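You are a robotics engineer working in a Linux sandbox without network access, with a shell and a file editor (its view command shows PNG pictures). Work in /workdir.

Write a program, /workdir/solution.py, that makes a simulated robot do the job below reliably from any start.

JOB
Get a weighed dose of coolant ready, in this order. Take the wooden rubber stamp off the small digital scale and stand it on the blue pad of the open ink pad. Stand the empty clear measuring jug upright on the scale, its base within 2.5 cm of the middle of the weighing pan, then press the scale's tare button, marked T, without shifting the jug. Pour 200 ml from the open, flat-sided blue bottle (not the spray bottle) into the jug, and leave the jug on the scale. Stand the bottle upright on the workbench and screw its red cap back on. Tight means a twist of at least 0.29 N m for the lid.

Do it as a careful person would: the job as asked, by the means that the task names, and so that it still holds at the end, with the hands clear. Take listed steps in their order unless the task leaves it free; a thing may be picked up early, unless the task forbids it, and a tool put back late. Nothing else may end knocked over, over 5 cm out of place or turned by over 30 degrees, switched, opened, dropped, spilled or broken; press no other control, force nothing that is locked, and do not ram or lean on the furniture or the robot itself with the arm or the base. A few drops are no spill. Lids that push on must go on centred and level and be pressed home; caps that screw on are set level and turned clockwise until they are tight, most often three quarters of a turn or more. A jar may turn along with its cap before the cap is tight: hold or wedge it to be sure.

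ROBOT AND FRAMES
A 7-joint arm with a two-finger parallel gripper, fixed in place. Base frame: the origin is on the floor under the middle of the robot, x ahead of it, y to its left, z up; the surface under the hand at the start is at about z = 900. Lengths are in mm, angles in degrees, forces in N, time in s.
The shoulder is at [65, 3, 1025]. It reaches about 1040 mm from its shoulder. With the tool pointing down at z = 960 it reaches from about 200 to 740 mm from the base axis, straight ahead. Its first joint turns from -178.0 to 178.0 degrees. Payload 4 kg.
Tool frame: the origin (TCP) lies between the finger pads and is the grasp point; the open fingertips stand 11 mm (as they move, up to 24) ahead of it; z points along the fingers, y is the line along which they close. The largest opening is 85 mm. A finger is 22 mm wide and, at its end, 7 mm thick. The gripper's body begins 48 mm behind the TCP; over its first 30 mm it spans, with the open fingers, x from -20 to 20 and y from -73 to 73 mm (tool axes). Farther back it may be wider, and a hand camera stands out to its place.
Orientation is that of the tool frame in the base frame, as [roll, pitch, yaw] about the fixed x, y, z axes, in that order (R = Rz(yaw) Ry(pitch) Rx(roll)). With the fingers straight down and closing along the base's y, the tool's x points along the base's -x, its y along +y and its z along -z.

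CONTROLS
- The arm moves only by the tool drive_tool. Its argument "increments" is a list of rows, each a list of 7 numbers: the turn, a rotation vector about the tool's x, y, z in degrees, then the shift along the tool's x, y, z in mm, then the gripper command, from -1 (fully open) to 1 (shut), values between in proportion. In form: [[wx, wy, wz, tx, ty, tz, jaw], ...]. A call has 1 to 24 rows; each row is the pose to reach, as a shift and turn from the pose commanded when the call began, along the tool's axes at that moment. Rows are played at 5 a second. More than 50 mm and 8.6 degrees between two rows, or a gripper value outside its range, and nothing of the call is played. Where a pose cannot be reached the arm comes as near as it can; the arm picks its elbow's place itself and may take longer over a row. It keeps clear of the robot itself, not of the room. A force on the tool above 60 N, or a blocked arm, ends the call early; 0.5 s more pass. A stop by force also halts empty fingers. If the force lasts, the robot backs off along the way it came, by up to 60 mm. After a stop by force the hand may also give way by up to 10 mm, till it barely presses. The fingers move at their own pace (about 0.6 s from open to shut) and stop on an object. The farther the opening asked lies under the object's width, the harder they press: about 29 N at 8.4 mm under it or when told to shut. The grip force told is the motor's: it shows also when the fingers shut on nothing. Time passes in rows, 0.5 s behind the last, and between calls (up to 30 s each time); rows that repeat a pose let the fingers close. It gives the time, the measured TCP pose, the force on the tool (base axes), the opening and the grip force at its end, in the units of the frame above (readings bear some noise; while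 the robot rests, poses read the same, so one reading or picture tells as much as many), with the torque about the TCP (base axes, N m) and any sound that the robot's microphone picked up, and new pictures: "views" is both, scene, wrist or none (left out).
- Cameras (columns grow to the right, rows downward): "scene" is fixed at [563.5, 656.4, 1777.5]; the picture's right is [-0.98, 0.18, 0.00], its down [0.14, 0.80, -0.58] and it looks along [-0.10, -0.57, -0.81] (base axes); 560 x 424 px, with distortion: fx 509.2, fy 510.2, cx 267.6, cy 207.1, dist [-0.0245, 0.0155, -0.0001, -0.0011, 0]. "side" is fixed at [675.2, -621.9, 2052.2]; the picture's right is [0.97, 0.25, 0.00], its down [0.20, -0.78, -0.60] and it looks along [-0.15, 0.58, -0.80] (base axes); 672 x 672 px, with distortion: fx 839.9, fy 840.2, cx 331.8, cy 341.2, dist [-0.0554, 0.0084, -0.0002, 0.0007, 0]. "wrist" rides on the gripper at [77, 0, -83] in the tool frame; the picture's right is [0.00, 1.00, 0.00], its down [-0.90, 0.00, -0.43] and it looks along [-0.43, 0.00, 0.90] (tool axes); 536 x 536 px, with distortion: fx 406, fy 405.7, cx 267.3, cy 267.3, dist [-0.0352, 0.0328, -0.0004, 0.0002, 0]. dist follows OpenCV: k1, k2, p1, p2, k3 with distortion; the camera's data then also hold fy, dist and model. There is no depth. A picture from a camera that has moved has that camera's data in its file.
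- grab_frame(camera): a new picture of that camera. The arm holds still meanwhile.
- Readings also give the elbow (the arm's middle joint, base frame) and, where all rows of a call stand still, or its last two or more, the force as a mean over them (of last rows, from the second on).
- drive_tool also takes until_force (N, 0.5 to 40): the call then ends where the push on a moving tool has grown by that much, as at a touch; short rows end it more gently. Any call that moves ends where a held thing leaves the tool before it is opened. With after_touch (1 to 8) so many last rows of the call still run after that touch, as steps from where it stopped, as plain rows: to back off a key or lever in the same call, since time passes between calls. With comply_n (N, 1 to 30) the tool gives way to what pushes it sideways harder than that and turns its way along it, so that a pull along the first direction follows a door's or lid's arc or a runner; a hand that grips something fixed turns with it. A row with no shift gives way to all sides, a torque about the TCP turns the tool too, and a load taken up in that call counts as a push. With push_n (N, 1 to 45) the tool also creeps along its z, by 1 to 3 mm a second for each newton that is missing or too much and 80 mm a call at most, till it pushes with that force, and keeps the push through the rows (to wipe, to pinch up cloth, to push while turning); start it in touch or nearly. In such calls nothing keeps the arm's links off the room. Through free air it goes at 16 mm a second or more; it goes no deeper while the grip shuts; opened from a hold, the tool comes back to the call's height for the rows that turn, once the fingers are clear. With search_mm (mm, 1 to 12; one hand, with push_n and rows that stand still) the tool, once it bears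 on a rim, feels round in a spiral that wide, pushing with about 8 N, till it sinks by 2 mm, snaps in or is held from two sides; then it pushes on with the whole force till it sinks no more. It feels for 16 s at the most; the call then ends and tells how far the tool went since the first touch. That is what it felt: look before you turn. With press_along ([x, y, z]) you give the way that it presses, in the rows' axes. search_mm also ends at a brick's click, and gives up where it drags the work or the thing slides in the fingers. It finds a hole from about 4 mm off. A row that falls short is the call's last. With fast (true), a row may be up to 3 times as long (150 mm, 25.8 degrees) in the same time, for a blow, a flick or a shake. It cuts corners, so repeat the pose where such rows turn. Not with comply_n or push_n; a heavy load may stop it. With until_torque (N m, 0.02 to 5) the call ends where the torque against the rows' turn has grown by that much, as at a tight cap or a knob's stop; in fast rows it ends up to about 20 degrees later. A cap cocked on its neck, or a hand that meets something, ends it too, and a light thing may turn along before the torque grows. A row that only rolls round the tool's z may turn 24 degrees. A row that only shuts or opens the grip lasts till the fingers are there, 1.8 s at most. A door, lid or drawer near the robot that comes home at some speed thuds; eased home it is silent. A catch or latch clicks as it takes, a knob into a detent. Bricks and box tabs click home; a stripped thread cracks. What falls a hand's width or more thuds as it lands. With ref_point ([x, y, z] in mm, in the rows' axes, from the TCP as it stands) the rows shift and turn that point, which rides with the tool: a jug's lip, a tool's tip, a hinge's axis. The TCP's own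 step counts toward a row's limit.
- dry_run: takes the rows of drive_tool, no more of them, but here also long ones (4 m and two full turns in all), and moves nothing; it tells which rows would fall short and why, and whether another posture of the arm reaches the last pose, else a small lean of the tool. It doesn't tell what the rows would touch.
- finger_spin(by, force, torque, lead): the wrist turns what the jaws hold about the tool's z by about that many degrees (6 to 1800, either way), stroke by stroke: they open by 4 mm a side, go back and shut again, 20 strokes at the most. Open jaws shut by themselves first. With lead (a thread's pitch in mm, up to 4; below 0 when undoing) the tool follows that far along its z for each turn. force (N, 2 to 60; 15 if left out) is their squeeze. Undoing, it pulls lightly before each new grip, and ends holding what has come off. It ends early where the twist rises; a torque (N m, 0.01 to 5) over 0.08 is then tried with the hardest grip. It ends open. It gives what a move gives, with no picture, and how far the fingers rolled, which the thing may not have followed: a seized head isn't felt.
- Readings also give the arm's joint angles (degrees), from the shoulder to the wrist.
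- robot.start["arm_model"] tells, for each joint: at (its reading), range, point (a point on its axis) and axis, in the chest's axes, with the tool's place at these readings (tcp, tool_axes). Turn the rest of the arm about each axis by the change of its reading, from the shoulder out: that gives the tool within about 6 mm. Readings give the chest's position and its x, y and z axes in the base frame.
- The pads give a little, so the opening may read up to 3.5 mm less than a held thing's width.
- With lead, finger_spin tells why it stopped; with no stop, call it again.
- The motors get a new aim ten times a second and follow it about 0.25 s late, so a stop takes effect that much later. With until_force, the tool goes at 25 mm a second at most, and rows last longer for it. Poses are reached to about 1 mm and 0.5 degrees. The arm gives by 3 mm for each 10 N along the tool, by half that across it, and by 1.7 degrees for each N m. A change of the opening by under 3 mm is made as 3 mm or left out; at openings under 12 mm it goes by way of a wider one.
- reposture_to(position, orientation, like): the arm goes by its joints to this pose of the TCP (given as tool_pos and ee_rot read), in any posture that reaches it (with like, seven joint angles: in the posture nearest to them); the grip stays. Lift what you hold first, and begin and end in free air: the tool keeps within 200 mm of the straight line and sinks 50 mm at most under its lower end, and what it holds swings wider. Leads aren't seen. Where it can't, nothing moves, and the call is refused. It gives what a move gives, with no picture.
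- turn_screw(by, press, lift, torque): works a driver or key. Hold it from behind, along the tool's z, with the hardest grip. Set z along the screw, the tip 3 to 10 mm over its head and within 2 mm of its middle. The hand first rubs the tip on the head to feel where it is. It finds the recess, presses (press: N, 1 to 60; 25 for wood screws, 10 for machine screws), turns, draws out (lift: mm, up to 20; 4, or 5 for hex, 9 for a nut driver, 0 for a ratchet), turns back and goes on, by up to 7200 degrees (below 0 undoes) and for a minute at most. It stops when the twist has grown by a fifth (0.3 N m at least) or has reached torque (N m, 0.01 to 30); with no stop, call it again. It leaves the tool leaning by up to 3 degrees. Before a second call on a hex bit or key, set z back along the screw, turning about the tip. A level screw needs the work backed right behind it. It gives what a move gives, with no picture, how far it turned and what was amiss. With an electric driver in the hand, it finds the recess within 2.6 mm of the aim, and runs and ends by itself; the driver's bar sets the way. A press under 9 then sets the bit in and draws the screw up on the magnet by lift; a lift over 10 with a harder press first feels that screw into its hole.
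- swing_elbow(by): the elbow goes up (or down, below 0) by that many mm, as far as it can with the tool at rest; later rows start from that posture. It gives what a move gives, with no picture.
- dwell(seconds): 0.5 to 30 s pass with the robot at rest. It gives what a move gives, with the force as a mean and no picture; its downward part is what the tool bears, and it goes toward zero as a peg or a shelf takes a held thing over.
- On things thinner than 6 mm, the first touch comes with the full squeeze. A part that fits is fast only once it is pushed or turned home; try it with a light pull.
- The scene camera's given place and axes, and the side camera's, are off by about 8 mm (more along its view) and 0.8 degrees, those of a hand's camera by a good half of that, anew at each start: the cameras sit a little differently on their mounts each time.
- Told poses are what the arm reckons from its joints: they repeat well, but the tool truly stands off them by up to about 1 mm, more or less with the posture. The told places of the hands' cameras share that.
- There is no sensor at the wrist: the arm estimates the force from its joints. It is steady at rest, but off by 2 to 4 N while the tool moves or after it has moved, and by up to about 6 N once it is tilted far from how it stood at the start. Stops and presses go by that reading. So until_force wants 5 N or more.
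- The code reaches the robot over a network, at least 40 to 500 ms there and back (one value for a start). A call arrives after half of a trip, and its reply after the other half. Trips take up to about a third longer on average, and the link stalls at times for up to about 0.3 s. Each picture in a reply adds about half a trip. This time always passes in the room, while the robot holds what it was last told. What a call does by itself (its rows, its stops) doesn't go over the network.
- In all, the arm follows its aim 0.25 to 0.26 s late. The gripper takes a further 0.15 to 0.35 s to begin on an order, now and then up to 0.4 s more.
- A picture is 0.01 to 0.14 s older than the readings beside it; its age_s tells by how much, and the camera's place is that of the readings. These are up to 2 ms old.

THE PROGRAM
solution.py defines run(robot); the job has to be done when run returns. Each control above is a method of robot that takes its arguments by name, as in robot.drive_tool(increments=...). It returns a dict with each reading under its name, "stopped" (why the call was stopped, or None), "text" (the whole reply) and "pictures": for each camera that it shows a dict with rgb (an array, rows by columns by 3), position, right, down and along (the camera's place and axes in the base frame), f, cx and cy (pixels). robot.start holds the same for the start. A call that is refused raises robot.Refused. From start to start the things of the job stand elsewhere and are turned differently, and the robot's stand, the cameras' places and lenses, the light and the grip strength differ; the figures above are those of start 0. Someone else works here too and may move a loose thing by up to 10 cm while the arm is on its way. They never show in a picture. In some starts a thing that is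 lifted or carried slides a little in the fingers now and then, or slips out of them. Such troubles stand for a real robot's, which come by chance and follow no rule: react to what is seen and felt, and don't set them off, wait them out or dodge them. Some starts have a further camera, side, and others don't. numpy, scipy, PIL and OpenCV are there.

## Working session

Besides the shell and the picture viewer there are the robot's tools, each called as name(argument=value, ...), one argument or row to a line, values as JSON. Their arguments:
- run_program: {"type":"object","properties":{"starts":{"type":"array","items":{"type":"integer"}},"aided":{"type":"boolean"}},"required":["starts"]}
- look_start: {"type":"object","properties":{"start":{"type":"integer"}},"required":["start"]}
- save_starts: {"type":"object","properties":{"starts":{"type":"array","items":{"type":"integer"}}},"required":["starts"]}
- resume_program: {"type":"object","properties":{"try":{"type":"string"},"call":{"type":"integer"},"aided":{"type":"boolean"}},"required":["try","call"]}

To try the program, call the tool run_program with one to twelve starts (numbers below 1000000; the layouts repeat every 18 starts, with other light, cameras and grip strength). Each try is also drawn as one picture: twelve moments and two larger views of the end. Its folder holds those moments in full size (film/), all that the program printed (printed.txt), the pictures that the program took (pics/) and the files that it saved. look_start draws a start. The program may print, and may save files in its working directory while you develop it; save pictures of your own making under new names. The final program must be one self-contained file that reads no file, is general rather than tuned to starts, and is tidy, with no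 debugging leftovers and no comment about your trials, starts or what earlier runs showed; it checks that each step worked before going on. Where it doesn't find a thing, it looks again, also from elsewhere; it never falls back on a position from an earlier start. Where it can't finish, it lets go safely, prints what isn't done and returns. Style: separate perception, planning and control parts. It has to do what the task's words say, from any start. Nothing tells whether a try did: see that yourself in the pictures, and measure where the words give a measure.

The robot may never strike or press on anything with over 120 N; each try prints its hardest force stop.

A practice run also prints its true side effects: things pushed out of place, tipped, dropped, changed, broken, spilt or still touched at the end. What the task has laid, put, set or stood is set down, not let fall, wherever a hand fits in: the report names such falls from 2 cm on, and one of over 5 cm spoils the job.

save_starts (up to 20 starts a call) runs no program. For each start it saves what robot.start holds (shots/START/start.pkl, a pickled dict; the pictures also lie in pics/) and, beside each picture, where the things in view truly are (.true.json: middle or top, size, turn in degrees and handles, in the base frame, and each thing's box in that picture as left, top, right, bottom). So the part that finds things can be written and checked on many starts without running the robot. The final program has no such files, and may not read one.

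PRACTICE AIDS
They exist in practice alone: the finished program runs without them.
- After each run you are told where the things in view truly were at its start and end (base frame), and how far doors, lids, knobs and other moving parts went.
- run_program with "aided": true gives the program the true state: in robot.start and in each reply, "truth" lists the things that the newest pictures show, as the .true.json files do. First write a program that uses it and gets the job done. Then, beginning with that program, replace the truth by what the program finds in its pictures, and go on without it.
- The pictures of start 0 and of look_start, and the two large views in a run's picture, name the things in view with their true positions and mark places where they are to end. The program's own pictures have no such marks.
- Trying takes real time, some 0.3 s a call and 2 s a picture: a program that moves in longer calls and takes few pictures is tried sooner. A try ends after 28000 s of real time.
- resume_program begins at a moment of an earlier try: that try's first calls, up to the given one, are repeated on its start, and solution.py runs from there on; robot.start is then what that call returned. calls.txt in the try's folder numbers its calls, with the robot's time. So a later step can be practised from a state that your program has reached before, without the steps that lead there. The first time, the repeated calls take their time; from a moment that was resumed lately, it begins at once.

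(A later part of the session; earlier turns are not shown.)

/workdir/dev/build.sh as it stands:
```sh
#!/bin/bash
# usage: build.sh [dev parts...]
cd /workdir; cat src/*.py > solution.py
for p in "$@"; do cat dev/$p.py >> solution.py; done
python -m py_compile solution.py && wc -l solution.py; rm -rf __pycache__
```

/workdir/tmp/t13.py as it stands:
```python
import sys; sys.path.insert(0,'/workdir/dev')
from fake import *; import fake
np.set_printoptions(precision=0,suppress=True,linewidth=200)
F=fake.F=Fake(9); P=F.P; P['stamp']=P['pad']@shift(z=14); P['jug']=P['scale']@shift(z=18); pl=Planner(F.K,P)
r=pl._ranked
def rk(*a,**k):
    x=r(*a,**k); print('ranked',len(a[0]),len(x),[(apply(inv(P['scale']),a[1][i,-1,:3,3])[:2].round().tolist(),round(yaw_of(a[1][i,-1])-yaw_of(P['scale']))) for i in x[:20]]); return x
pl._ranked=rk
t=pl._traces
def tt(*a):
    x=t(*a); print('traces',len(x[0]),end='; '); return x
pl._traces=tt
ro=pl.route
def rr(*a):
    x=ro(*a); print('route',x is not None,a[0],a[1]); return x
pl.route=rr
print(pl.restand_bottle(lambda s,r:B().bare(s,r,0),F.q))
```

```bash
cd /workdir && python tmp/t13.py | sed 's/traces 0; /./g' | cut -c1-250 | head -8; python dev/fake.py 9;  dev/build.sh rec watch extra1
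```

```text
traces 2; traces 11; ranked 744 84 [([-32.0, 183.0], -60), ([-29.0, 184.0], -75), ([-64.0, 184.0], -75), ([-35.0, 181.0], -45), ([-67.0, 183.0], -60), ([-50.0, 201.0], -60), ([-53.0, 198.0], -45), ([-46.0, 202.0], -75), ([-14.0, 201.0], -60), ([-11.0
............................traces 4; route True [  85.   34.  -23.  100.   72.  113. -141.] [  91.   22.    0.   93.   47.  101. -136.]
ranked 144 86 [([46.0, 170.0], -60), ([46.0, 170.0], -45), ([46.0, 170.0], -75), ([46.0, 170.0], -30), ([46.0, 170.0], -90), ([46.0, 170.0], -15), ([46.0, 170.0], -105), ([37.0, 186.0], -60), ([46.0, 170.0], 0), ([46.0, 170.0], -120), ([33.0, 183.0],
traces 6; traces 6; Plan(posture=array([ 58.,   5.,   0.,  66.,  -0., 108.,  -2.]), opening=65.0, width=34.0, grip=array([[  1.,   0.,   0.,   0.],
       [  0.,  -1.,  -0.,   0.],
       [  0.,   0.,  -1., 223.],
       [  0.,   0.,   0.,   1.]]), lead=[array([[  1.,   0.,   0.,   0.],
       [  0.,  -1.,  -0.,   0.],
The scale shows 196 g.
== 9 time 271 worst (23, 'hand', 0, 192) ['restand', (1, 95)] cpu 2
1843 solution.py
```

run_program(
  starts=[2,3,4,5,6,7,9,10,13,14,16,17],
  aided=true,
)

```text
start 2: the program ran to its end; ended at 322 s after 206 calls; force stops 0; side effects: none; picture: runs/014_start2/film.png
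truly, at the start (base frame, mm): rubber stamp middle [208.0, -378.0, 957.0], turned -45.0 degrees; ink top [478.0, -458.0, 914.0], turned -8.0 degrees; measuring jug middle [684.0, -275.0, 972.0], turned -45.0 degrees; bench scale pan top [208.0, -378.0, 918.0], turned -135.0 degrees; bench scale tare button middle [96.0, -343.0, 919.0], slid to -0.0 (shut 0.0, open 2.0); coolant bottle middle [287.0, -205.0, 1011.0], turned 65.0 degrees; workbench top top [372.0, -471.0, 900.0], turned -135.0 degrees; bench scale middle [195.0, -365.0, 909.0], turned -135.0 degrees; thick steel plate middle [-24.0, -556.0, 901.0], turned 46.0 degrees
truly, at the end (base frame, mm): rubber stamp middle [208.0, -378.0, 957.0], turned -45.0 degrees; ink top [478.0, -458.0, 914.0], turned -8.0 degrees; measuring jug middle [684.0, -275.0, 972.0], turned -45.0 degrees; bench scale pan top [208.0, -378.0, 918.0], turned -135.0 degrees; bench scale tare button middle [96.0, -343.0, 919.0], slid to -0.0 (shut 0.0, open 2.0); coolant bottle middle [287.0, -205.0, 1011.0], turned 65.0 degrees; workbench top top [372.0, -471.0, 900.0], turned -135.0 degrees
truly, parts that move: bench scale tare button slides from 0 (shut) to 2 (open) mm: -0 at the start, -0 to -0 on the way, -0 at the end; press lever turns from 0 (shut) to 80 (open) degrees: -0 at the start, -0 to -0 on the way, -0 at the end; folder clamp turns from 0 (shut) to 80 (open) degrees: 80 at the start, 80 to 80 on the way, 80 at the end; press ram slides from 0 (shut) to 69 (open) mm: 0 at the start, 0 to 0 on the way, 0 at the end; folder bending handle turns from 0 (shut) to 100 (open) degrees: -0 at the start, -0 to -0 on the way, -0 at the end
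Setback: the jug is not to be seen.
Setback: the jug is not to be seen.
Setback: the jug is not to be seen.
Setback: the jug is not to be seen.
Setback: the jug is not to be seen.
Setback: the jug is not to be seen.
Not done: find the things.
Not done: stand the stamp on the ink pad.
Not done: stand the jug on the scale.
Not done: tare the scale.
Not done: pour the dose and stand the bottle on the bench.
Not done: screw the cap on.
Not done: check the result.
calls 199 pictures 93 clock 322.4 real 686 cpu 102

start 3: the program ran to its end; ended at 555 s after 261 calls; force stops 0; side effects: none; picture: runs/014_start3/film.png
truly, at the start (base frame, mm): rubber stamp middle [414.0, 180.0, 957.0], turned 0.0 degrees; ink top [759.0, 164.0, 914.0], turned 5.0 degrees; measuring jug middle [632.0, 359.0, 972.0], turned 0.0 degrees; bench scale pan top [414.0, 180.0, 918.0], turned -90.0 degrees; bench scale tare button middle [310.0, 125.0, 919.0], slid to -0.0 (shut 0.0, open 2.0); coolant bottle middle [415.0, 361.0, 1011.0], turned 37.0 degrees; workbench top top [596.0, 230.0, 900.0], turned -90.0 degrees; lid middle [330.0, 520.0, 911.0], turned 0.0 degrees
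truly, at the end (base frame, mm): rubber stamp middle [763.0, 164.0, 953.0], turned 7.0 degrees; ink top [759.0, 164.0, 914.0], turned 5.0 degrees; measuring jug middle [428.0, 180.0, 990.0], turned -3.0 degrees; bench scale pan top [414.0, 180.0, 918.0], turned -90.0 degrees; bench scale tare button middle [310.0, 125.0, 919.0], slid to -0.0 (shut 0.0, open 2.0); coolant bottle middle [416.0, 370.0, 1011.0], turned 96.0 degrees; workbench top top [596.0, 230.0, 900.0], turned -90.0 degrees
truly, parts that move: bench scale tare button slides from 0 (shut) to 2 (open) mm: -0 at the start, -0 to 1.5 on the way, -0 at the end; degreaser bottle trigger turns from 0 (shut) to 20 (open) degrees: -0 at the start, -0 to -0 on the way, -0 at the end; folder clamp turns from 0 (shut) to 80 (open) degrees: 80 at the start, 80 to 80 on the way, 80 at the end; folder bending handle turns from 0 (shut) to 100 (open) degrees: -0 at the start, -0 to -0 on the way, -0 at the end; press lever turns from 0 (shut) to 80 (open) degrees: -0 at the start, -0 to -0 on the way, -0 at the end
    69 survey {'scale': 2.7, 'pad': 1.3, 'bottle': 1.8, 'cap': 3.2, 'jug': 2.7, 'folder': [-133.0, 494.0], 'spray': [403.0, -155.0], 'stamp': 2.3} mount [-3.7  4.4 -7.4]
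    266 H 108.0 squeeze 37.0 onset 52.4:72.4(72)=10 last 60.4:78.9(79)=156 61.7:79.6(79)=185 63.6:70.3(70)=203 64.9:69.3(69)=197 66.3:70.3(70)=197 fallbacks 0 of 23
The scale shows 197 g.
Setback: the cap does not go onto the neck.
    376 locate cap moved 1 error [-1.   1.8  0. ] tilt 0
Setback: not where it was: the bottle.
    474 locate bottle moved 4 error [1.2 0.8 0. ] tilt 0
Setback: not where it was: the bottle.
    535 locate bottle moved 7 error [-1.2  4.4  0. ] tilt 0
calls 257 pictures 92 clock 554.1 real 1726 cpu 28

start 4: the program ran to its end; ended at 432 s after 223 calls; force stops 0; side effects: none; picture: runs/014_start4/film.png
truly, at the start (base frame, mm): rubber stamp middle [660.0, -4.0, 957.0], turned 45.0 degrees; ink top [838.0, 250.0, 914.0], turned -180.0 degrees; measuring jug middle [686.0, 425.0, 972.0], turned 45.0 degrees; bench scale pan top [660.0, -4.0, 918.0], turned -45.0 degrees; bench scale tare button middle [626.0, -117.0, 919.0], slid to -0.0 (shut 0.0, open 2.0); coolant bottle middle [548.0, 231.0, 1011.0], turned 152.0 degrees; workbench top top [754.0, 160.0, 900.0], turned -45.0 degrees; folder clamp middle [436.0, 464.0, 1064.0], turned to 80.0 degrees (shut 0.0, open 80.0); press lever middle [96.0, 542.0, 1243.0], turned to -0.0 degrees (shut 0.0, open 80.0); folder bending handle middle [288.0, 316.0, 962.0], turned to -0.0 degrees (shut 0.0, open 100.0); press ram middle [40.0, 549.0, 1127.0], slid to 0.0 (shut 0.0, open 69.0); lid middle [361.0, 177.0, 911.0], turned 45.0 degrees; marking die middle [40.0, 549.0, 1020.0], slid to -0.0 (shut 0.0, open 12.0)
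truly, at the end (base frame, mm): rubber stamp middle [836.0, 252.0, 953.0], turned 1.0 degrees; ink top [838.0, 250.0, 914.0], turned -180.0 degrees; measuring jug middle [669.0, 9.0, 990.0], turned 51.0 degrees; bench scale pan top [660.0, -4.0, 918.0], turned -45.0 degrees; bench scale tare button middle [626.0, -117.0, 919.0], slid to -0.0 (shut 0.0, open 2.0); coolant bottle middle [523.0, 254.0, 1011.0], turned 31.0 degrees; workbench top top [754.0, 160.0, 900.0], turned -45.0 degrees
truly, parts that move: bench scale tare button slides from 0 (shut) to 2 (open) mm: -0 at the start, -0 to 1.6 on the way, -0 at the end; folder clamp turns from 0 (shut) to 80 (open) degrees: 80 at the start, 80 to 80 on the way, 80 at the end; press lever turns from 0 (shut) to 80 (open) degrees: -0 at the start, -0 to -0 on the way, -0 at the end; folder bending handle turns from 0 (shut) to 100 (open) degrees: -0 at the start, -0 to -0 on the way, -0 at the end; press ram slides from 0 (shut) to 69 (open) mm: 0 at the start, 0 to 0 on the way, 0 at the end; marking die slides from 0 (shut) to 12 (open) mm: -0 at the start, -0 to -0 on the way, -0 at the end; degreaser bottle trigger turns from 0 (shut) to 20 (open) degrees: -0 at the start, -0 to -0 on the way, -0 at the end; middle workbench drawer slides from 0 (shut) to 445 (open) mm: 0 at the start, 0 to 0 on the way, 0 at the end
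    48 survey {'scale': 1.8, 'pad': 3.7, 'stamp': 2.0, 'bottle': 2.7, 'cap': 2.4, 'jug': 2.9, 'folder': [-135.0, 491.0], 'spray': [402.0, -155.0]} mount [ 4.   4.2 10. ]
    246 H 120.0 squeeze 26.2 onset 18.2:72.4(72)=2 last 40.9:84.2(79)=173 42.0:84.7(79)=187 43.5:76.2(70)=201 44.5:75.2(70)=201 45.6:76.2(71)=201 fallbacks 0 of 37
The scale shows 201 g.
Setback: not where it was: the bottle.
    293 locate bottle moved 14 error [-0.4  1.6  0. ] tilt 0
Setback: not where it was: the bottle.
    354 locate bottle moved 2 error [0.4 3.  0. ] tilt 0
calls 222 pictures 91 clock 431.1 real 1645 cpu 19

start 5: the program ran to its end; ended at 371 s after 214 calls; force stops 0; side effects: none; picture: runs/014_start5/film.png
truly, at the start (base frame, mm): rubber stamp middle [364.0, -520.0, 957.0], turned 0.0 degrees; ink top [769.0, -438.0, 914.0], turned -156.0 degrees; measuring jug middle [679.0, -257.0, 972.0], turned 0.0 degrees; bench scale pan top [364.0, -520.0, 918.0], turned -90.0 degrees; bench scale tare button middle [260.0, -575.0, 919.0], slid to -0.0 (shut 0.0, open 2.0); coolant bottle middle [348.0, -336.0, 1011.0], turned 25.0 degrees; workbench top top [546.0, -470.0, 900.0], turned -90.0 degrees; folder clamp middle [537.0, -30.0, 1064.0], turned to 80.0 degrees (shut 0.0, open 80.0); press lever middle [351.0, 265.0, 1243.0], turned to -0.0 degrees (shut 0.0, open 80.0); folder bending handle middle [327.0, -30.0, 962.0], turned to -0.0 degrees (shut 0.0, open 100.0); press ram middle [316.0, 310.0, 1127.0], slid to 0.0 (shut 0.0, open 69.0); marking die middle [316.0, 310.0, 1020.0], slid to -0.0 (shut 0.0, open 12.0); lid middle [280.0, -180.0, 911.0], turned 0.0 degrees
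truly, at the end (base frame, mm): rubber stamp middle [770.0, -438.0, 953.0], turned 24.0 degrees; ink top [769.0, -438.0, 914.0], turned -156.0 degrees; measuring jug middle [378.0, -519.0, 990.0], turned 2.0 degrees; bench scale pan top [364.0, -520.0, 918.0], turned -90.0 degrees; bench scale tare button middle [260.0, -575.0, 919.0], slid to -0.0 (shut 0.0, open 2.0); coolant bottle middle [350.0, -337.0, 1011.0], turned -24.0 degrees; workbench top top [546.0, -470.0, 900.0], turned -90.0 degrees; press lever middle [351.0, 265.0, 1243.0], turned to -0.0 degrees (shut 0.0, open 80.0); press ram middle [316.0, 310.0, 1127.0], slid to 0.0 (shut 0.0, open 69.0); marking die middle [316.0, 310.0, 1020.0], slid to -0.0 (shut 0.0, open 12.0)
truly, parts that move: bench scale tare button slides from 0 (shut) to 2 (open) mm: -0 at the start, -0 to 1.6 on the way, -0 at the end; folder clamp turns from 0 (shut) to 80 (open) degrees: 80 at the start, 80 to 80 on the way, 80 at the end; press lever turns from 0 (shut) to 80 (open) degrees: -0 at the start, -0 to -0 on the way, -0 at the end; folder bending handle turns from 0 (shut) to 100 (open) degrees: -0 at the start, -0 to -0 on the way, -0 at the end; press ram slides from 0 (shut) to 69 (open) mm: 0 at the start, 0 to 0 on the way, 0 at the end; marking die slides from 0 (shut) to 12 (open) mm: -0 at the start, -0 to -0 on the way, -0 at the end; degreaser bottle trigger turns from 0 (shut) to 20 (open) degrees: -0 at the start, -0 to -0 on the way, -0 at the end; middle workbench drawer slides from 0 (shut) to 445 (open) mm: 0 at the start, 0 to 0 on the way, 0 at the end
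    51 survey {'scale': 0.7, 'pad': 1.0, 'stamp': 0.0, 'bottle': 0.0, 'cap': 0.0, 'jug': 1.5, 'folder': [-135.0, 491.0], 'spray': [395.0, -129.0]} mount [-2.2  0.3  5.5]
    194 H 108.0 squeeze 30.0 onset 71.2:72.4(72)=10 last 90.2:78.9(79)=186 91.1:79.1(79)=194 92.4:70.7(71)=203 93.4:69.7(69)=203 94.4:70.7(71)=203 fallbacks 0 of 37
The scale shows 203 g.
Setback: not where it was: the bottle.
    283 locate bottle moved 3 error [ 3.  -0.4  0. ] tilt 0
Setback: not where it was: the jug.
    302 locate jug moved 1 error [-0.4  0.5  0. ] tilt 0
Setback: not where it was: the bottle.
    357 locate bottle moved 4 error [ 1.6 -2.8  0. ] tilt 0
calls 214 pictures 94 clock 370.8 real 1473 cpu 21

start 6: the program ran to its end; ended at 559 s after 275 calls; force stops 0; side effects: none; picture: runs/014_start6/film.png
truly, at the start (base frame, mm): rubber stamp middle [660.0, -75.0, 957.0], turned 45.0 degrees; ink top [848.0, 102.0, 914.0], turned 85.0 degrees; measuring jug middle [587.0, 239.0, 972.0], turned 45.0 degrees; bench scale pan top [660.0, -75.0, 918.0], turned -45.0 degrees; bench scale tare button middle [626.0, -187.0, 919.0], slid to -0.0 (shut 0.0, open 2.0); coolant bottle middle [525.0, 25.0, 1011.0], turned 163.0 degrees; workbench top top [754.0, 89.0, 900.0], turned -45.0 degrees; press lever middle [96.0, 471.0, 1243.0], turned to -0.0 degrees (shut 0.0, open 80.0); folder clamp middle [436.0, 393.0, 1064.0], turned to 80.0 degrees (shut 0.0, open 80.0); folder bending handle middle [288.0, 245.0, 962.0], turned to -0.0 degrees (shut 0.0, open 100.0); press ram middle [40.0, 478.0, 1127.0], slid to 0.0 (shut 0.0, open 69.0); lid middle [361.0, 106.0, 911.0], turned 45.0 degrees; marking die middle [40.0, 478.0, 1020.0], slid to -0.0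 (shut 0.0, open 12.0)
truly, at the end (base frame, mm): rubber stamp middle [847.0, 103.0, 953.0], turned 87.0 degrees; ink top [848.0, 102.0, 914.0], turned 85.0 degrees; measuring jug middle [674.0, -65.0, 990.0], turned 45.0 degrees; bench scale pan top [660.0, -75.0, 918.0], turned -45.0 degrees; bench scale tare button middle [626.0, -187.0, 919.0], slid to -0.0 (shut 0.0, open 2.0); coolant bottle middle [537.0, 35.0, 1011.0], turned -170.0 degrees; workbench top top [754.0, 89.0, 900.0], turned -45.0 degrees
truly, parts that move: bench scale tare button slides from 0 (shut) to 2 (open) mm: -0 at the start, -0 to 1.4 on the way, -0 at the end; press lever turns from 0 (shut) to 80 (open) degrees: -0 at the start, -0 to -0 on the way, -0 at the end; folder clamp turns from 0 (shut) to 80 (open) degrees: 80 at the start, 80 to 80 on the way, 80 at the end; folder bending handle turns from 0 (shut) to 100 (open) degrees: -0 at the start, -0 to -0 on the way, -0 at the end; press ram slides from 0 (shut) to 69 (open) mm: 0 at the start, 0 to 0 on the way, 0 at the end; marking die slides from 0 (shut) to 12 (open) mm: -0 at the start, -0 to -0 on the way, -0 at the end; degreaser bottle trigger turns from 0 (shut) to 20 (open) degrees: -0 at the start, -0 to -0 on the way, -0 at the end; middle workbench drawer slides from 0 (shut) to 445 (open) mm: 0 at the start, 0 to 0 on the way, 0 at the end
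    64 survey {'scale': 1.0, 'pad': 1.8, 'stamp': 1.1, 'bottle': 1.2, 'jug': 0.5, 'folder': [-135.0, 491.0], 'cap': 1.0, 'spray': [400.0, -152.0]} mount [ 1.2 -0.9 -3.4]
    266 H 120.0 squeeze 23.0 onset 39.8:74.3(72)=8 last 61.3:80.9(79)=189 62.4:81.2(79)=206 64.0:72.5(70)=207 65.1:71.5(69)=204 66.3:72.5(70)=204 fallbacks 0 of 35
The scale shows 204 g.
Setback: the cap does not go onto the neck.
    389 locate cap moved 1 error [1. 1. 0.] tilt 0
Setback: not where it was: the bottle.
    452 locate bottle moved 5 error [4.2 1.  0. ] tilt 0
Setback: not where it was: the bottle.
    538 locate bottle moved 9 error [2.6 1.6 0. ] tilt 0
calls 273 pictures 104 clock 558.7 real 1824 cpu 26

start 7: the program ran to its end; ended at 462 s after 254 calls; force stops 0; side effects: none; picture: runs/014_start7/film.png
truly, at the start (base frame, mm): rubber stamp middle [314.0, 80.0, 957.0], turned 0.0 degrees; ink top [651.0, 118.0, 914.0], turned 58.0 degrees; measuring jug middle [650.0, 515.0, 972.0], turned 0.0 degrees; bench scale pan top [314.0, 80.0, 918.0], turned -90.0 degrees; bench scale tare button middle [210.0, 25.0, 919.0], slid to -0.0 (shut 0.0, open 2.0); coolant bottle middle [316.0, 380.0, 1011.0], turned 72.0 degrees; workbench top top [496.0, 130.0, 900.0], turned -90.0 degrees; folder clamp middle [487.0, 570.0, 1064.0], turned to 80.0 degrees (shut 0.0, open 80.0); lid middle [230.0, 420.0, 911.0], turned 0.0 degrees; folder bending handle middle [277.0, 570.0, 962.0], turned to -0.0 degrees (shut 0.0, open 100.0); bench scale middle [296.0, 80.0, 909.0], turned -90.0 degrees
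truly, at the end (base frame, mm): rubber stamp middle [655.0, 118.0, 953.0], turned 62.0 degrees; ink top [651.0, 118.0, 914.0], turned 58.0 degrees; measuring jug middle [326.0, 75.0, 990.0], turned -16.0 degrees; bench scale pan top [314.0, 80.0, 918.0], turned -90.0 degrees; bench scale tare button middle [210.0, 25.0, 919.0], slid to -0.0 (shut 0.0, open 2.0); coolant bottle middle [345.0, 363.0, 1011.0], turned -28.0 degrees; workbench top top [496.0, 130.0, 900.0], turned -90.0 degrees
truly, parts that move: bench scale tare button slides from 0 (shut) to 2 (open) mm: -0 at the start, -0 to 1.6 on the way, -0 at the end; folder clamp turns from 0 (shut) to 80 (open) degrees: 80 at the start, 80 to 80 on the way, 80 at the end; folder bending handle turns from 0 (shut) to 100 (open) degrees: -0 at the start, -0 to -0 on the way, -0 at the end; degreaser bottle trigger turns from 0 (shut) to 20 (open) degrees: -0 at the start, -0 to -0 on the way, -0 at the end; top right parts cabinet drawer slides from 0 (shut) to 125 (open) mm: 0 at the start, 0 to 0 on the way, 0 at the end; middle right parts cabinet drawer slides from 0 (shut) to 125 (open) mm: 0 at the start, 0 to 0 on the way, 0 at the end; bottom right parts cabinet drawer slides from 0 (shut) to 125 (open) mm: 0 at the start, 0 to 0 on the way, 0 at the end; middle middle parts cabinet drawer slides from 0 (shut) to 125 (open) mm: 0 at the start, 0 to 0 on the way, 0 at the end
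    48 survey {'scale': 1.2, 'pad': 1.6, 'stamp': 1.4, 'bottle': 1.0, 'cap': 1.1, 'jug': 2.1, 'folder': [-134.0, 492.0], 'spray': [400.0, -157.0]} mount [-4.9  1.8  5.1]
    251 H 120.0 squeeze 42.3 onset 25.8:74.3(73)=11 last 46.1:80.4(79)=195 47.1:80.7(79)=203 48.5:72.5(71)=210 49.8:71.5(70)=210 50.8:72.5(71)=210 fallbacks 0 of 37
The scale shows 210 g.
Setback: not where it was: the bottle.
    350 locate bottle moved 2 error [1.2 1.4 0. ] tilt 0
Setback: not where it was: the bottle.
    424 locate bottle moved 7 error [-1.8  3.   0. ] tilt 0
Setback: not where it was: the bottle.
    446 locate bottle moved 4 error [1.6 1.  0. ] tilt 0
calls 254 pictures 102 clock 461.3 real 1681 cpu 24

start 9: the program ran to its end; ended at 16 s after 12 calls; force stops 0; side effects: none; picture: runs/014_start9/film.png
truly, at the start (base frame, mm): rubber stamp middle [378.0, 208.0, 957.0], turned 45.0 degrees; ink top [470.0, 431.0, 914.0], turned 20.0 degrees; measuring jug middle [309.0, 727.0, 972.0], turned 45.0 degrees; bench scale pan top [378.0, 208.0, 918.0], turned -45.0 degrees; bench scale tare button middle [343.0, 95.0, 919.0], slid to -0.0 (shut 0.0, open 2.0); coolant bottle middle [240.0, 286.0, 1011.0], turned 56.0 degrees; workbench top top [471.0, 372.0, 900.0], turned -45.0 degrees; lid middle [78.0, 389.0, 911.0], turned 45.0 degrees; folder bending handle middle [5.0, 528.0, 962.0], turned to -0.0 degrees (shut 0.0, open 100.0); folder clamp middle [153.0, 676.0, 1064.0], turned to 80.0 degrees (shut 0.0, open 80.0)
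truly, at the end (base frame, mm): rubber stamp middle [378.0, 208.0, 957.0], turned 45.0 degrees; ink top [470.0, 431.0, 914.0], turned 20.0 degrees; measuring jug middle [309.0, 727.0, 972.0], turned 45.0 degrees; bench scale pan top [378.0, 208.0, 918.0], turned -45.0 degrees; bench scale tare button middle [343.0, 95.0, 919.0], slid to -0.0 (shut 0.0, open 2.0); coolant bottle middle [240.0, 286.0, 1011.0], turned 56.0 degrees; workbench top top [471.0, 372.0, 900.0], turned -45.0 degrees
truly, parts that move: bench scale tare button slides from 0 (shut) to 2 (open) mm: -0 at the start, -0 to -0 on the way, -0 at the end; folder bending handle turns from 0 (shut) to 100 (open) degrees: -0 at the start, -0 to -0 on the way, -0 at the end; folder clamp turns from 0 (shut) to 80 (open) degrees: 80 at the start, 80 to 80 on the way, 80 at the end
Setback: the arm took another posture than planned.
Setback: the arm took another posture than planned.
Setback: the arm took another posture than planned.
Setback: the arm took another posture than planned.
Setback: the arm took another posture than planned.
Setback: the arm took another posture than planned.
Not done: find the things.
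Not done: stand the stamp on the ink pad.
Not done: stand the jug on the scale.
Not done: tare the scale.
Not done: pour the dose and stand the bottle on the bench.
Not done: screw the cap on.
Not done: check the result.
calls 7 pictures 3 clock 16.4 real 18 cpu 1

start 10: the program ran to its end; ended at 83 s after 40 calls; force stops 0; side effects: none; picture: runs/014_start10/film.png
truly, at the start (base frame, mm): rubber stamp middle [378.0, 279.0, 957.0], turned 45.0 degrees; ink top [492.0, 613.0, 914.0], turned 175.0 degrees; measuring jug middle [307.0, 790.0, 972.0], turned 45.0 degrees; bench scale pan top [378.0, 279.0, 918.0], turned -45.0 degrees; bench scale tare button middle [343.0, 166.0, 919.0], slid to -0.0 (shut 0.0, open 2.0); coolant bottle middle [177.0, 496.0, 1011.0], turned 143.0 degrees; workbench top top [471.0, 443.0, 900.0], turned -45.0 degrees; thick steel plate middle [556.0, 47.0, 901.0], turned 136.0 degrees; bench scale middle [365.0, 266.0, 909.0], turned -45.0 degrees; sanding block middle [711.0, 174.0, 915.0], turned 125.0 degrees
truly, at the end (base frame, mm): rubber stamp middle [494.0, 615.0, 953.0], turned -5.0 degrees; ink top [492.0, 613.0, 914.0], turned 175.0 degrees; measuring jug middle [307.0, 790.0, 972.0], turned 45.0 degrees; bench scale pan top [378.0, 279.0, 918.0], turned -45.0 degrees; bench scale tare button middle [343.0, 166.0, 919.0], slid to -0.0 (shut 0.0, open 2.0); coolant bottle middle [177.0, 496.0, 1011.0], turned 143.0 degrees; workbench top top [471.0, 443.0, 900.0], turned -45.0 degrees; ink pad middle [489.0, 577.0, 908.0], turned 175.0 degrees; degreaser bottle trigger middle [788.0, 492.0, 1080.0], turned to -0.0 degrees (shut 0.0, open 20.0); sponge middle [683.0, 372.0,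 916.0]; degreaser bottle middle [775.0, 464.0, 1012.0], turned -115.0 degrees; folder clamp middle [153.0, 747.0, 1064.0], turned to 80.0 degrees (shut 0.0, open 80.0); bench scale middle [365.0, 266.0, 909.0], turned -45.0 degrees; lid middle [78.0, 460.0, 911.0], turned 45.0 degrees
truly, parts that move: bench scale tare button slides from 0 (shut) to 2 (open) mm: -0 at the start, -0 to -0 on the way, -0 at the end; folder clamp turns from 0 (shut) to 80 (open) degrees: 80 at the start, 80 to 80 on the way, 80 at the end; degreaser bottle trigger turns from 0 (shut) to 20 (open) degrees: -0 at the start, -0 to -0 on the way, -0 at the end
    57 survey {'scale': 0.0, 'pad': 2.2, 'stamp': 0.2, 'bottle': 1.4, 'cap': 0.7, 'jug': 0.5, 'folder': [-134.0, 492.0], 'spray': [385.0, -145.0]} mount [ 1.2  4.5 -5. ]
Setback: the jug is out of reach.
Setback: the jug is out of reach.
Setback: the jug is out of reach.
Setback: the jug is out of reach.
Setback: the jug is out of reach.
Setback: the jug is out of reach.
Not done: stand the jug on the scale.
Not done: tare the scale.
Not done: pour the dose and stand the bottle on the bench.
Not done: screw the cap on.
Not done: check the result.
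calls 40 pictures 16 clock 83.0 real 166 cpu 36

start 13: the program ran to its end; ended at 341 s after 198 calls; force stops 0; side effects: none; picture: runs/014_start13/film.png
truly, at the start (base frame, mm): rubber stamp middle [364.0, 130.0, 957.0], turned 0.0 degrees; ink top [553.0, 191.0, 914.0], turned -136.0 degrees; measuring jug middle [791.0, 291.0, 972.0], turned 0.0 degrees; bench scale pan top [364.0, 130.0, 918.0], turned -90.0 degrees; bench scale tare button middle [260.0, 75.0, 919.0], slid to -0.0 (shut 0.0, open 2.0); coolant bottle middle [467.0, 454.0, 1011.0], turned -2.0 degrees; workbench top top [546.0, 180.0, 900.0], turned -90.0 degrees; lid middle [280.0, 470.0, 911.0], turned 0.0 degrees; folder bending handle middle [327.0, 620.0, 962.0], turned to -0.0 degrees (shut 0.0, open 100.0); bench scale middle [346.0, 130.0, 909.0], turned -90.0 degrees; folder clamp middle [537.0, 620.0, 1064.0], turned to 80.0 degrees (shut 0.0, open 80.0)
truly, at the end (base frame, mm): rubber stamp middle [364.0, 130.0, 957.0], turned 0.0 degrees; ink top [553.0, 191.0, 914.0], turned -136.0 degrees; measuring jug middle [791.0, 291.0, 972.0], turned 0.0 degrees; bench scale pan top [364.0, 130.0, 918.0], turned -90.0 degrees; bench scale tare button middle [260.0, 75.0, 919.0], slid to -0.0 (shut 0.0, open 2.0); coolant bottle middle [467.0, 454.0, 1011.0], turned -2.0 degrees; workbench top top [546.0, 180.0, 900.0], turned -90.0 degrees
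truly, parts that move: bench scale tare button slides from 0 (shut) to 2 (open) mm: -0 at the start, -0 to -0 on the way, -0 at the end; folder bending handle turns from 0 (shut) to 100 (open) degrees: -0 at the start, -0 to -0 on the way, -0 at the end; folder clamp turns from 0 (shut) to 80 (open) degrees: 80 at the start, 80 to 80 on the way, 80 at the end; degreaser bottle trigger turns from 0 (shut) to 20 (open) degrees: -0 at the start, -0 to -0 on the way, -0 at the end; fleece wheel turns from 0 (shut) to 360 (open) degrees: 0 at the start, 0 to 0 on the way, 0 at the end
Setback: the scale is not to be seen.
Setback: the scale is not to be seen.
Setback: the scale is not to be seen.
Setback: the scale is not to be seen.
Setback: the scale is not to be seen.
Setback: the scale is not to be seen.
Not done: find the things.
Not done: stand the stamp on the ink pad.
Not done: stand the jug on the scale.
Not done: tare the scale.
Not done: pour the dose and stand the bottle on the bench.
Not done: screw the cap on.
Not done: check the result.
calls 199 pictures 93 clock 340.5 real 665 cpu 119

start 14: the program ran to its end; ended at 503 s after 294 calls; force stops 0; side effects: none; picture: runs/014_start14/film.png
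truly, at the start (base frame, mm): rubber stamp middle [364.0, -470.0, 957.0], turned 0.0 degrees; ink top [536.0, -415.0, 914.0], turned -172.0 degrees; measuring jug middle [627.0, -237.0, 972.0], turned 0.0 degrees; bench scale pan top [364.0, -470.0, 918.0], turned -90.0 degrees; bench scale tare button middle [260.0, -525.0, 919.0], slid to -0.0 (shut 0.0, open 2.0); coolant bottle middle [426.0, -268.0, 1011.0], turned 150.0 degrees; workbench top top [546.0, -420.0, 900.0], turned -90.0 degrees; lid middle [280.0, -130.0, 911.0], turned 0.0 degrees; bench scale middle [346.0, -470.0, 909.0], turned -90.0 degrees; folder bending handle middle [327.0, 20.0, 962.0], turned to -0.0 degrees (shut 0.0, open 100.0)
truly, at the end (base frame, mm): rubber stamp middle [538.0, -415.0, 953.0], turned 10.0 degrees; ink top [536.0, -415.0, 914.0], turned -172.0 degrees; measuring jug middle [380.0, -471.0, 990.0], turned -13.0 degrees; bench scale pan top [364.0, -470.0, 918.0], turned -90.0 degrees; bench scale tare button middle [260.0, -525.0, 919.0], slid to -0.0 (shut 0.0, open 2.0); coolant bottle middle [438.0, -266.0, 1011.0], turned 98.0 degrees; workbench top top [546.0, -420.0, 900.0], turned -90.0 degrees; press lever middle [351.0, 315.0, 1243.0], turned to -0.0 degrees (shut 0.0, open 80.0); press ram middle [316.0, 360.0, 1127.0], slid to 0.0 (shut 0.0, open 69.0); marking die middle [316.0, 360.0, 1020.0], slid to -0.0 (shut 0.0, open 12.0)
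truly, parts that move: bench scale tare button slides from 0 (shut) to 2 (open) mm: -0 at the start, -0 to 1.5 on the way, -0 at the end; folder bending handle turns from 0 (shut) to 100 (open) degrees: -0 at the start, -0 to -0 on the way, -0 at the end; press lever turns from 0 (shut) to 80 (open) degrees: -0 at the start, -0 to -0 on the way, -0 at the end; folder clamp turns from 0 (shut) to 80 (open) degrees: 80 at the start, 80 to 80 on the way, 80 at the end; press ram slides from 0 (shut) to 69 (open) mm: 0 at the start, 0 to 0 on the way, 0 at the end; marking die slides from 0 (shut) to 12 (open) mm: -0 at the start, -0 to -0 on the way, -0 at the end; degreaser bottle trigger turns from 0 (shut) to 20 (open) degrees: -0 at the start, -0 to -0 on the way, -0 at the end; top right parts cabinet drawer slides from 0 (shut) to 125 (open) mm: 0 at the start, 0 to 0 on the way, 0 at the end
    48 survey {'scale': 1.4, 'pad': 2.6, 'stamp': 2.0, 'bottle': 1.6, 'cap': 1.7, 'jug': 1.2, 'folder': [-134.0, 492.0]} mount [-3.9 -2.   3.2]
Setback: not where it was: the jug.
    115 locate jug moved 38 error [3.1 0.1 0. ] tilt 0
    263 H 108.0 squeeze 20.9 onset 38.8:74.3(73)=15 last 57.9:80.1(79)=189* 59.1:80.2(78)=198* 60.9:71.9(70)=200 61.8:70.9(69)=200 62.7:71.9(70)=200 fallbacks 8 of 36
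The scale shows 200 g.
Setback: the cap does not go onto the neck.
    374 locate cap moved 2 error [2.6 0.6 0. ] tilt 0
Setback: not where it was: the bottle.
    434 locate bottle moved 4 error [ 4.6 -1.2  0. ] tilt 0
Setback: not where it was: the bottle.
    488 locate bottle moved 9 error [2.4 2.6 0. ] tilt 0
calls 292 pictures 115 clock 502.9 real 1869 cpu 25

start 16: the program ran to its end; ended at 356 s after 202 calls; force stops 0; side effects: none; picture: runs/014_start16/film.png
truly, at the start (base frame, mm): rubber stamp middle [208.0, -378.0, 957.0], turned -45.0 degrees; ink top [415.0, -617.0, 914.0], turned -25.0 degrees; measuring jug middle [720.0, -270.0, 972.0], turned -45.0 degrees; bench scale pan top [208.0, -378.0, 918.0], turned -135.0 degrees; bench scale tare button middle [96.0, -343.0, 919.0], slid to -0.0 (shut 0.0, open 2.0); coolant bottle middle [355.0, -254.0, 1011.0], turned 114.0 degrees; workbench top top [372.0, -471.0, 900.0], turned -135.0 degrees; bench scale middle [195.0, -365.0, 909.0], turned -135.0 degrees; lid middle [389.0, -78.0, 911.0], turned -45.0 degrees
truly, at the end (base frame, mm): rubber stamp middle [415.0, -620.0, 953.0], turned -24.0 degrees; ink top [415.0, -617.0, 914.0], turned -25.0 degrees; measuring jug middle [218.0, -388.0, 990.0], turned -43.0 degrees; bench scale pan top [208.0, -378.0, 918.0], turned -135.0 degrees; bench scale tare button middle [96.0, -343.0, 919.0], slid to -0.0 (shut 0.0, open 2.0); coolant bottle middle [360.0, -255.0, 1011.0], turned 176.0 degrees; workbench top top [372.0, -471.0, 900.0], turned -135.0 degrees
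truly, parts that move: bench scale tare button slides from 0 (shut) to 2 (open) mm: -0 at the start, -0 to 1.4 on the way, -0 at the end; press lever turns from 0 (shut) to 80 (open) degrees: -0 at the start, -0 to -0 on the way, -0 at the end; press ram slides from 0 (shut) to 69 (open) mm: 0 at the start, 0 to 0 on the way, 0 at the end; folder clamp turns from 0 (shut) to 80 (open) degrees: 80 at the start, 80 to 80 on the way, 80 at the end; folder bending handle turns from 0 (shut) to 100 (open) degrees: -0 at the start, -0 to -0 on the way, -0 at the end; degreaser bottle trigger turns from 0 (shut) to 20 (open) degrees: -0 at the start, -0 to -0 on the way, -0 at the end; top right parts cabinet drawer slides from 0 (shut) to 125 (open) mm: 0 at the start, 0 to 0 on the way, 0 at the end; middle right parts cabinet drawer slides from 0 (shut) to 125 (open) mm: 0 at the start, 0 to 0 on the way, 0 at the end
    50 survey {'scale': 2.4, 'pad': 0.6, 'stamp': 2.1, 'bottle': 1.2, 'cap': 1.3, 'jug': 2.4, 'folder': [-134.0, 490.0], 'spray': [402.0, -155.0]} mount [-1.5 -3.4 -3.6]
    227 H 108.0 squeeze 43.8 onset 2.7:72.4(72)=16 last 22.5:78.9(79)=191 23.6:79.0(79)=200 25.0:70.6(71)=209 26.0:69.6(70)=209 27.1:70.6(71)=209 fallbacks 0 of 35
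The scale shows 209 g.
Setback: not where it was: the bottle.
    308 locate bottle moved 4 error [0.8 2.6 0. ] tilt 0
calls 203 pictures 88 clock 355.4 real 1490 cpu 19

start 17: the program ran to its end; ended at 389 s after 228 calls; force stops 0; side effects: none; picture: runs/014_start17/film.png
truly, at the start (base frame, mm): rubber stamp middle [625.0, -40.0, 957.0], turned 45.0 degrees; ink top [826.0, 190.0, 914.0], turned 100.0 degrees; measuring jug middle [540.0, 251.0, 972.0], turned 45.0 degrees; bench scale pan top [625.0, -40.0, 918.0], turned -45.0 degrees; bench scale tare button middle [590.0, -152.0, 919.0], slid to -0.0 (shut 0.0, open 2.0); coolant bottle middle [501.0, 59.0, 1011.0], turned 6.0 degrees; workbench top top [718.0, 124.0, 900.0], turned -45.0 degrees
truly, at the end (base frame, mm): rubber stamp middle [829.0, 191.0, 953.0], turned 100.0 degrees; ink top [826.0, 190.0, 914.0], turned 100.0 degrees; measuring jug middle [637.0, -30.0, 990.0], turned 43.0 degrees; bench scale pan top [625.0, -40.0, 918.0], turned -45.0 degrees; bench scale tare button middle [590.0, -152.0, 919.0], slid to -0.0 (shut 0.0, open 2.0); coolant bottle middle [481.0, 63.0, 1011.0], turned -42.0 degrees; workbench top top [718.0, 124.0, 900.0], turned -45.0 degrees
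truly, parts that move: bench scale tare button slides from 0 (shut) to 2 (open) mm: -0 at the start, -0 to 1.6 on the way, -0 at the end; folder clamp turns from 0 (shut) to 80 (open) degrees: 80 at the start, 80 to 80 on the way, 80 at the end; press ram slides from 0 (shut) to 69 (open) mm: 0 at the start, 0 to 0 on the way, 0 at the end; press lever turns from 0 (shut) to 80 (open) degrees: -0 at the start, -0 to -0 on the way, -0 at the end; degreaser bottle trigger turns from 0 (shut) to 20 (open) degrees: -0 at the start, -0 to -0 on the way, -0 at the end; folder bending handle turns from 0 (shut) to 100 (open) degrees: -0 at the start, -0 to -0 on the way, -0 at the end
    45 survey {'scale': 0.4, 'pad': 1.6, 'stamp': 0.4, 'bottle': 1.0, 'cap': 1.2, 'jug': 0.3, 'folder': [-133.0, 492.0], 'spray': [403.0, -157.0]} mount [-1.2  1.9  7.2]
    223 H 108.0 squeeze 42.6 onset 99.7:72.4(72)=7 last 19.1:78.9(78)=191 20.0:78.8(79)=197 21.4:70.6(70)=205 22.4:69.6(69)=205 23.3:70.6(70)=205 fallbacks 0 of 36
The scale shows 205 g.
Setback: not where it was: the bottle.
    318 locate bottle moved 2 error [2.2 2.4 0. ] tilt 0
Setback: not where it was: the bottle.
    372 locate bottle moved 5 error [ 2.8 -1.   0. ] tilt 0
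calls 226 pictures 95 clock 389.1 real 1536 cpu 22
```

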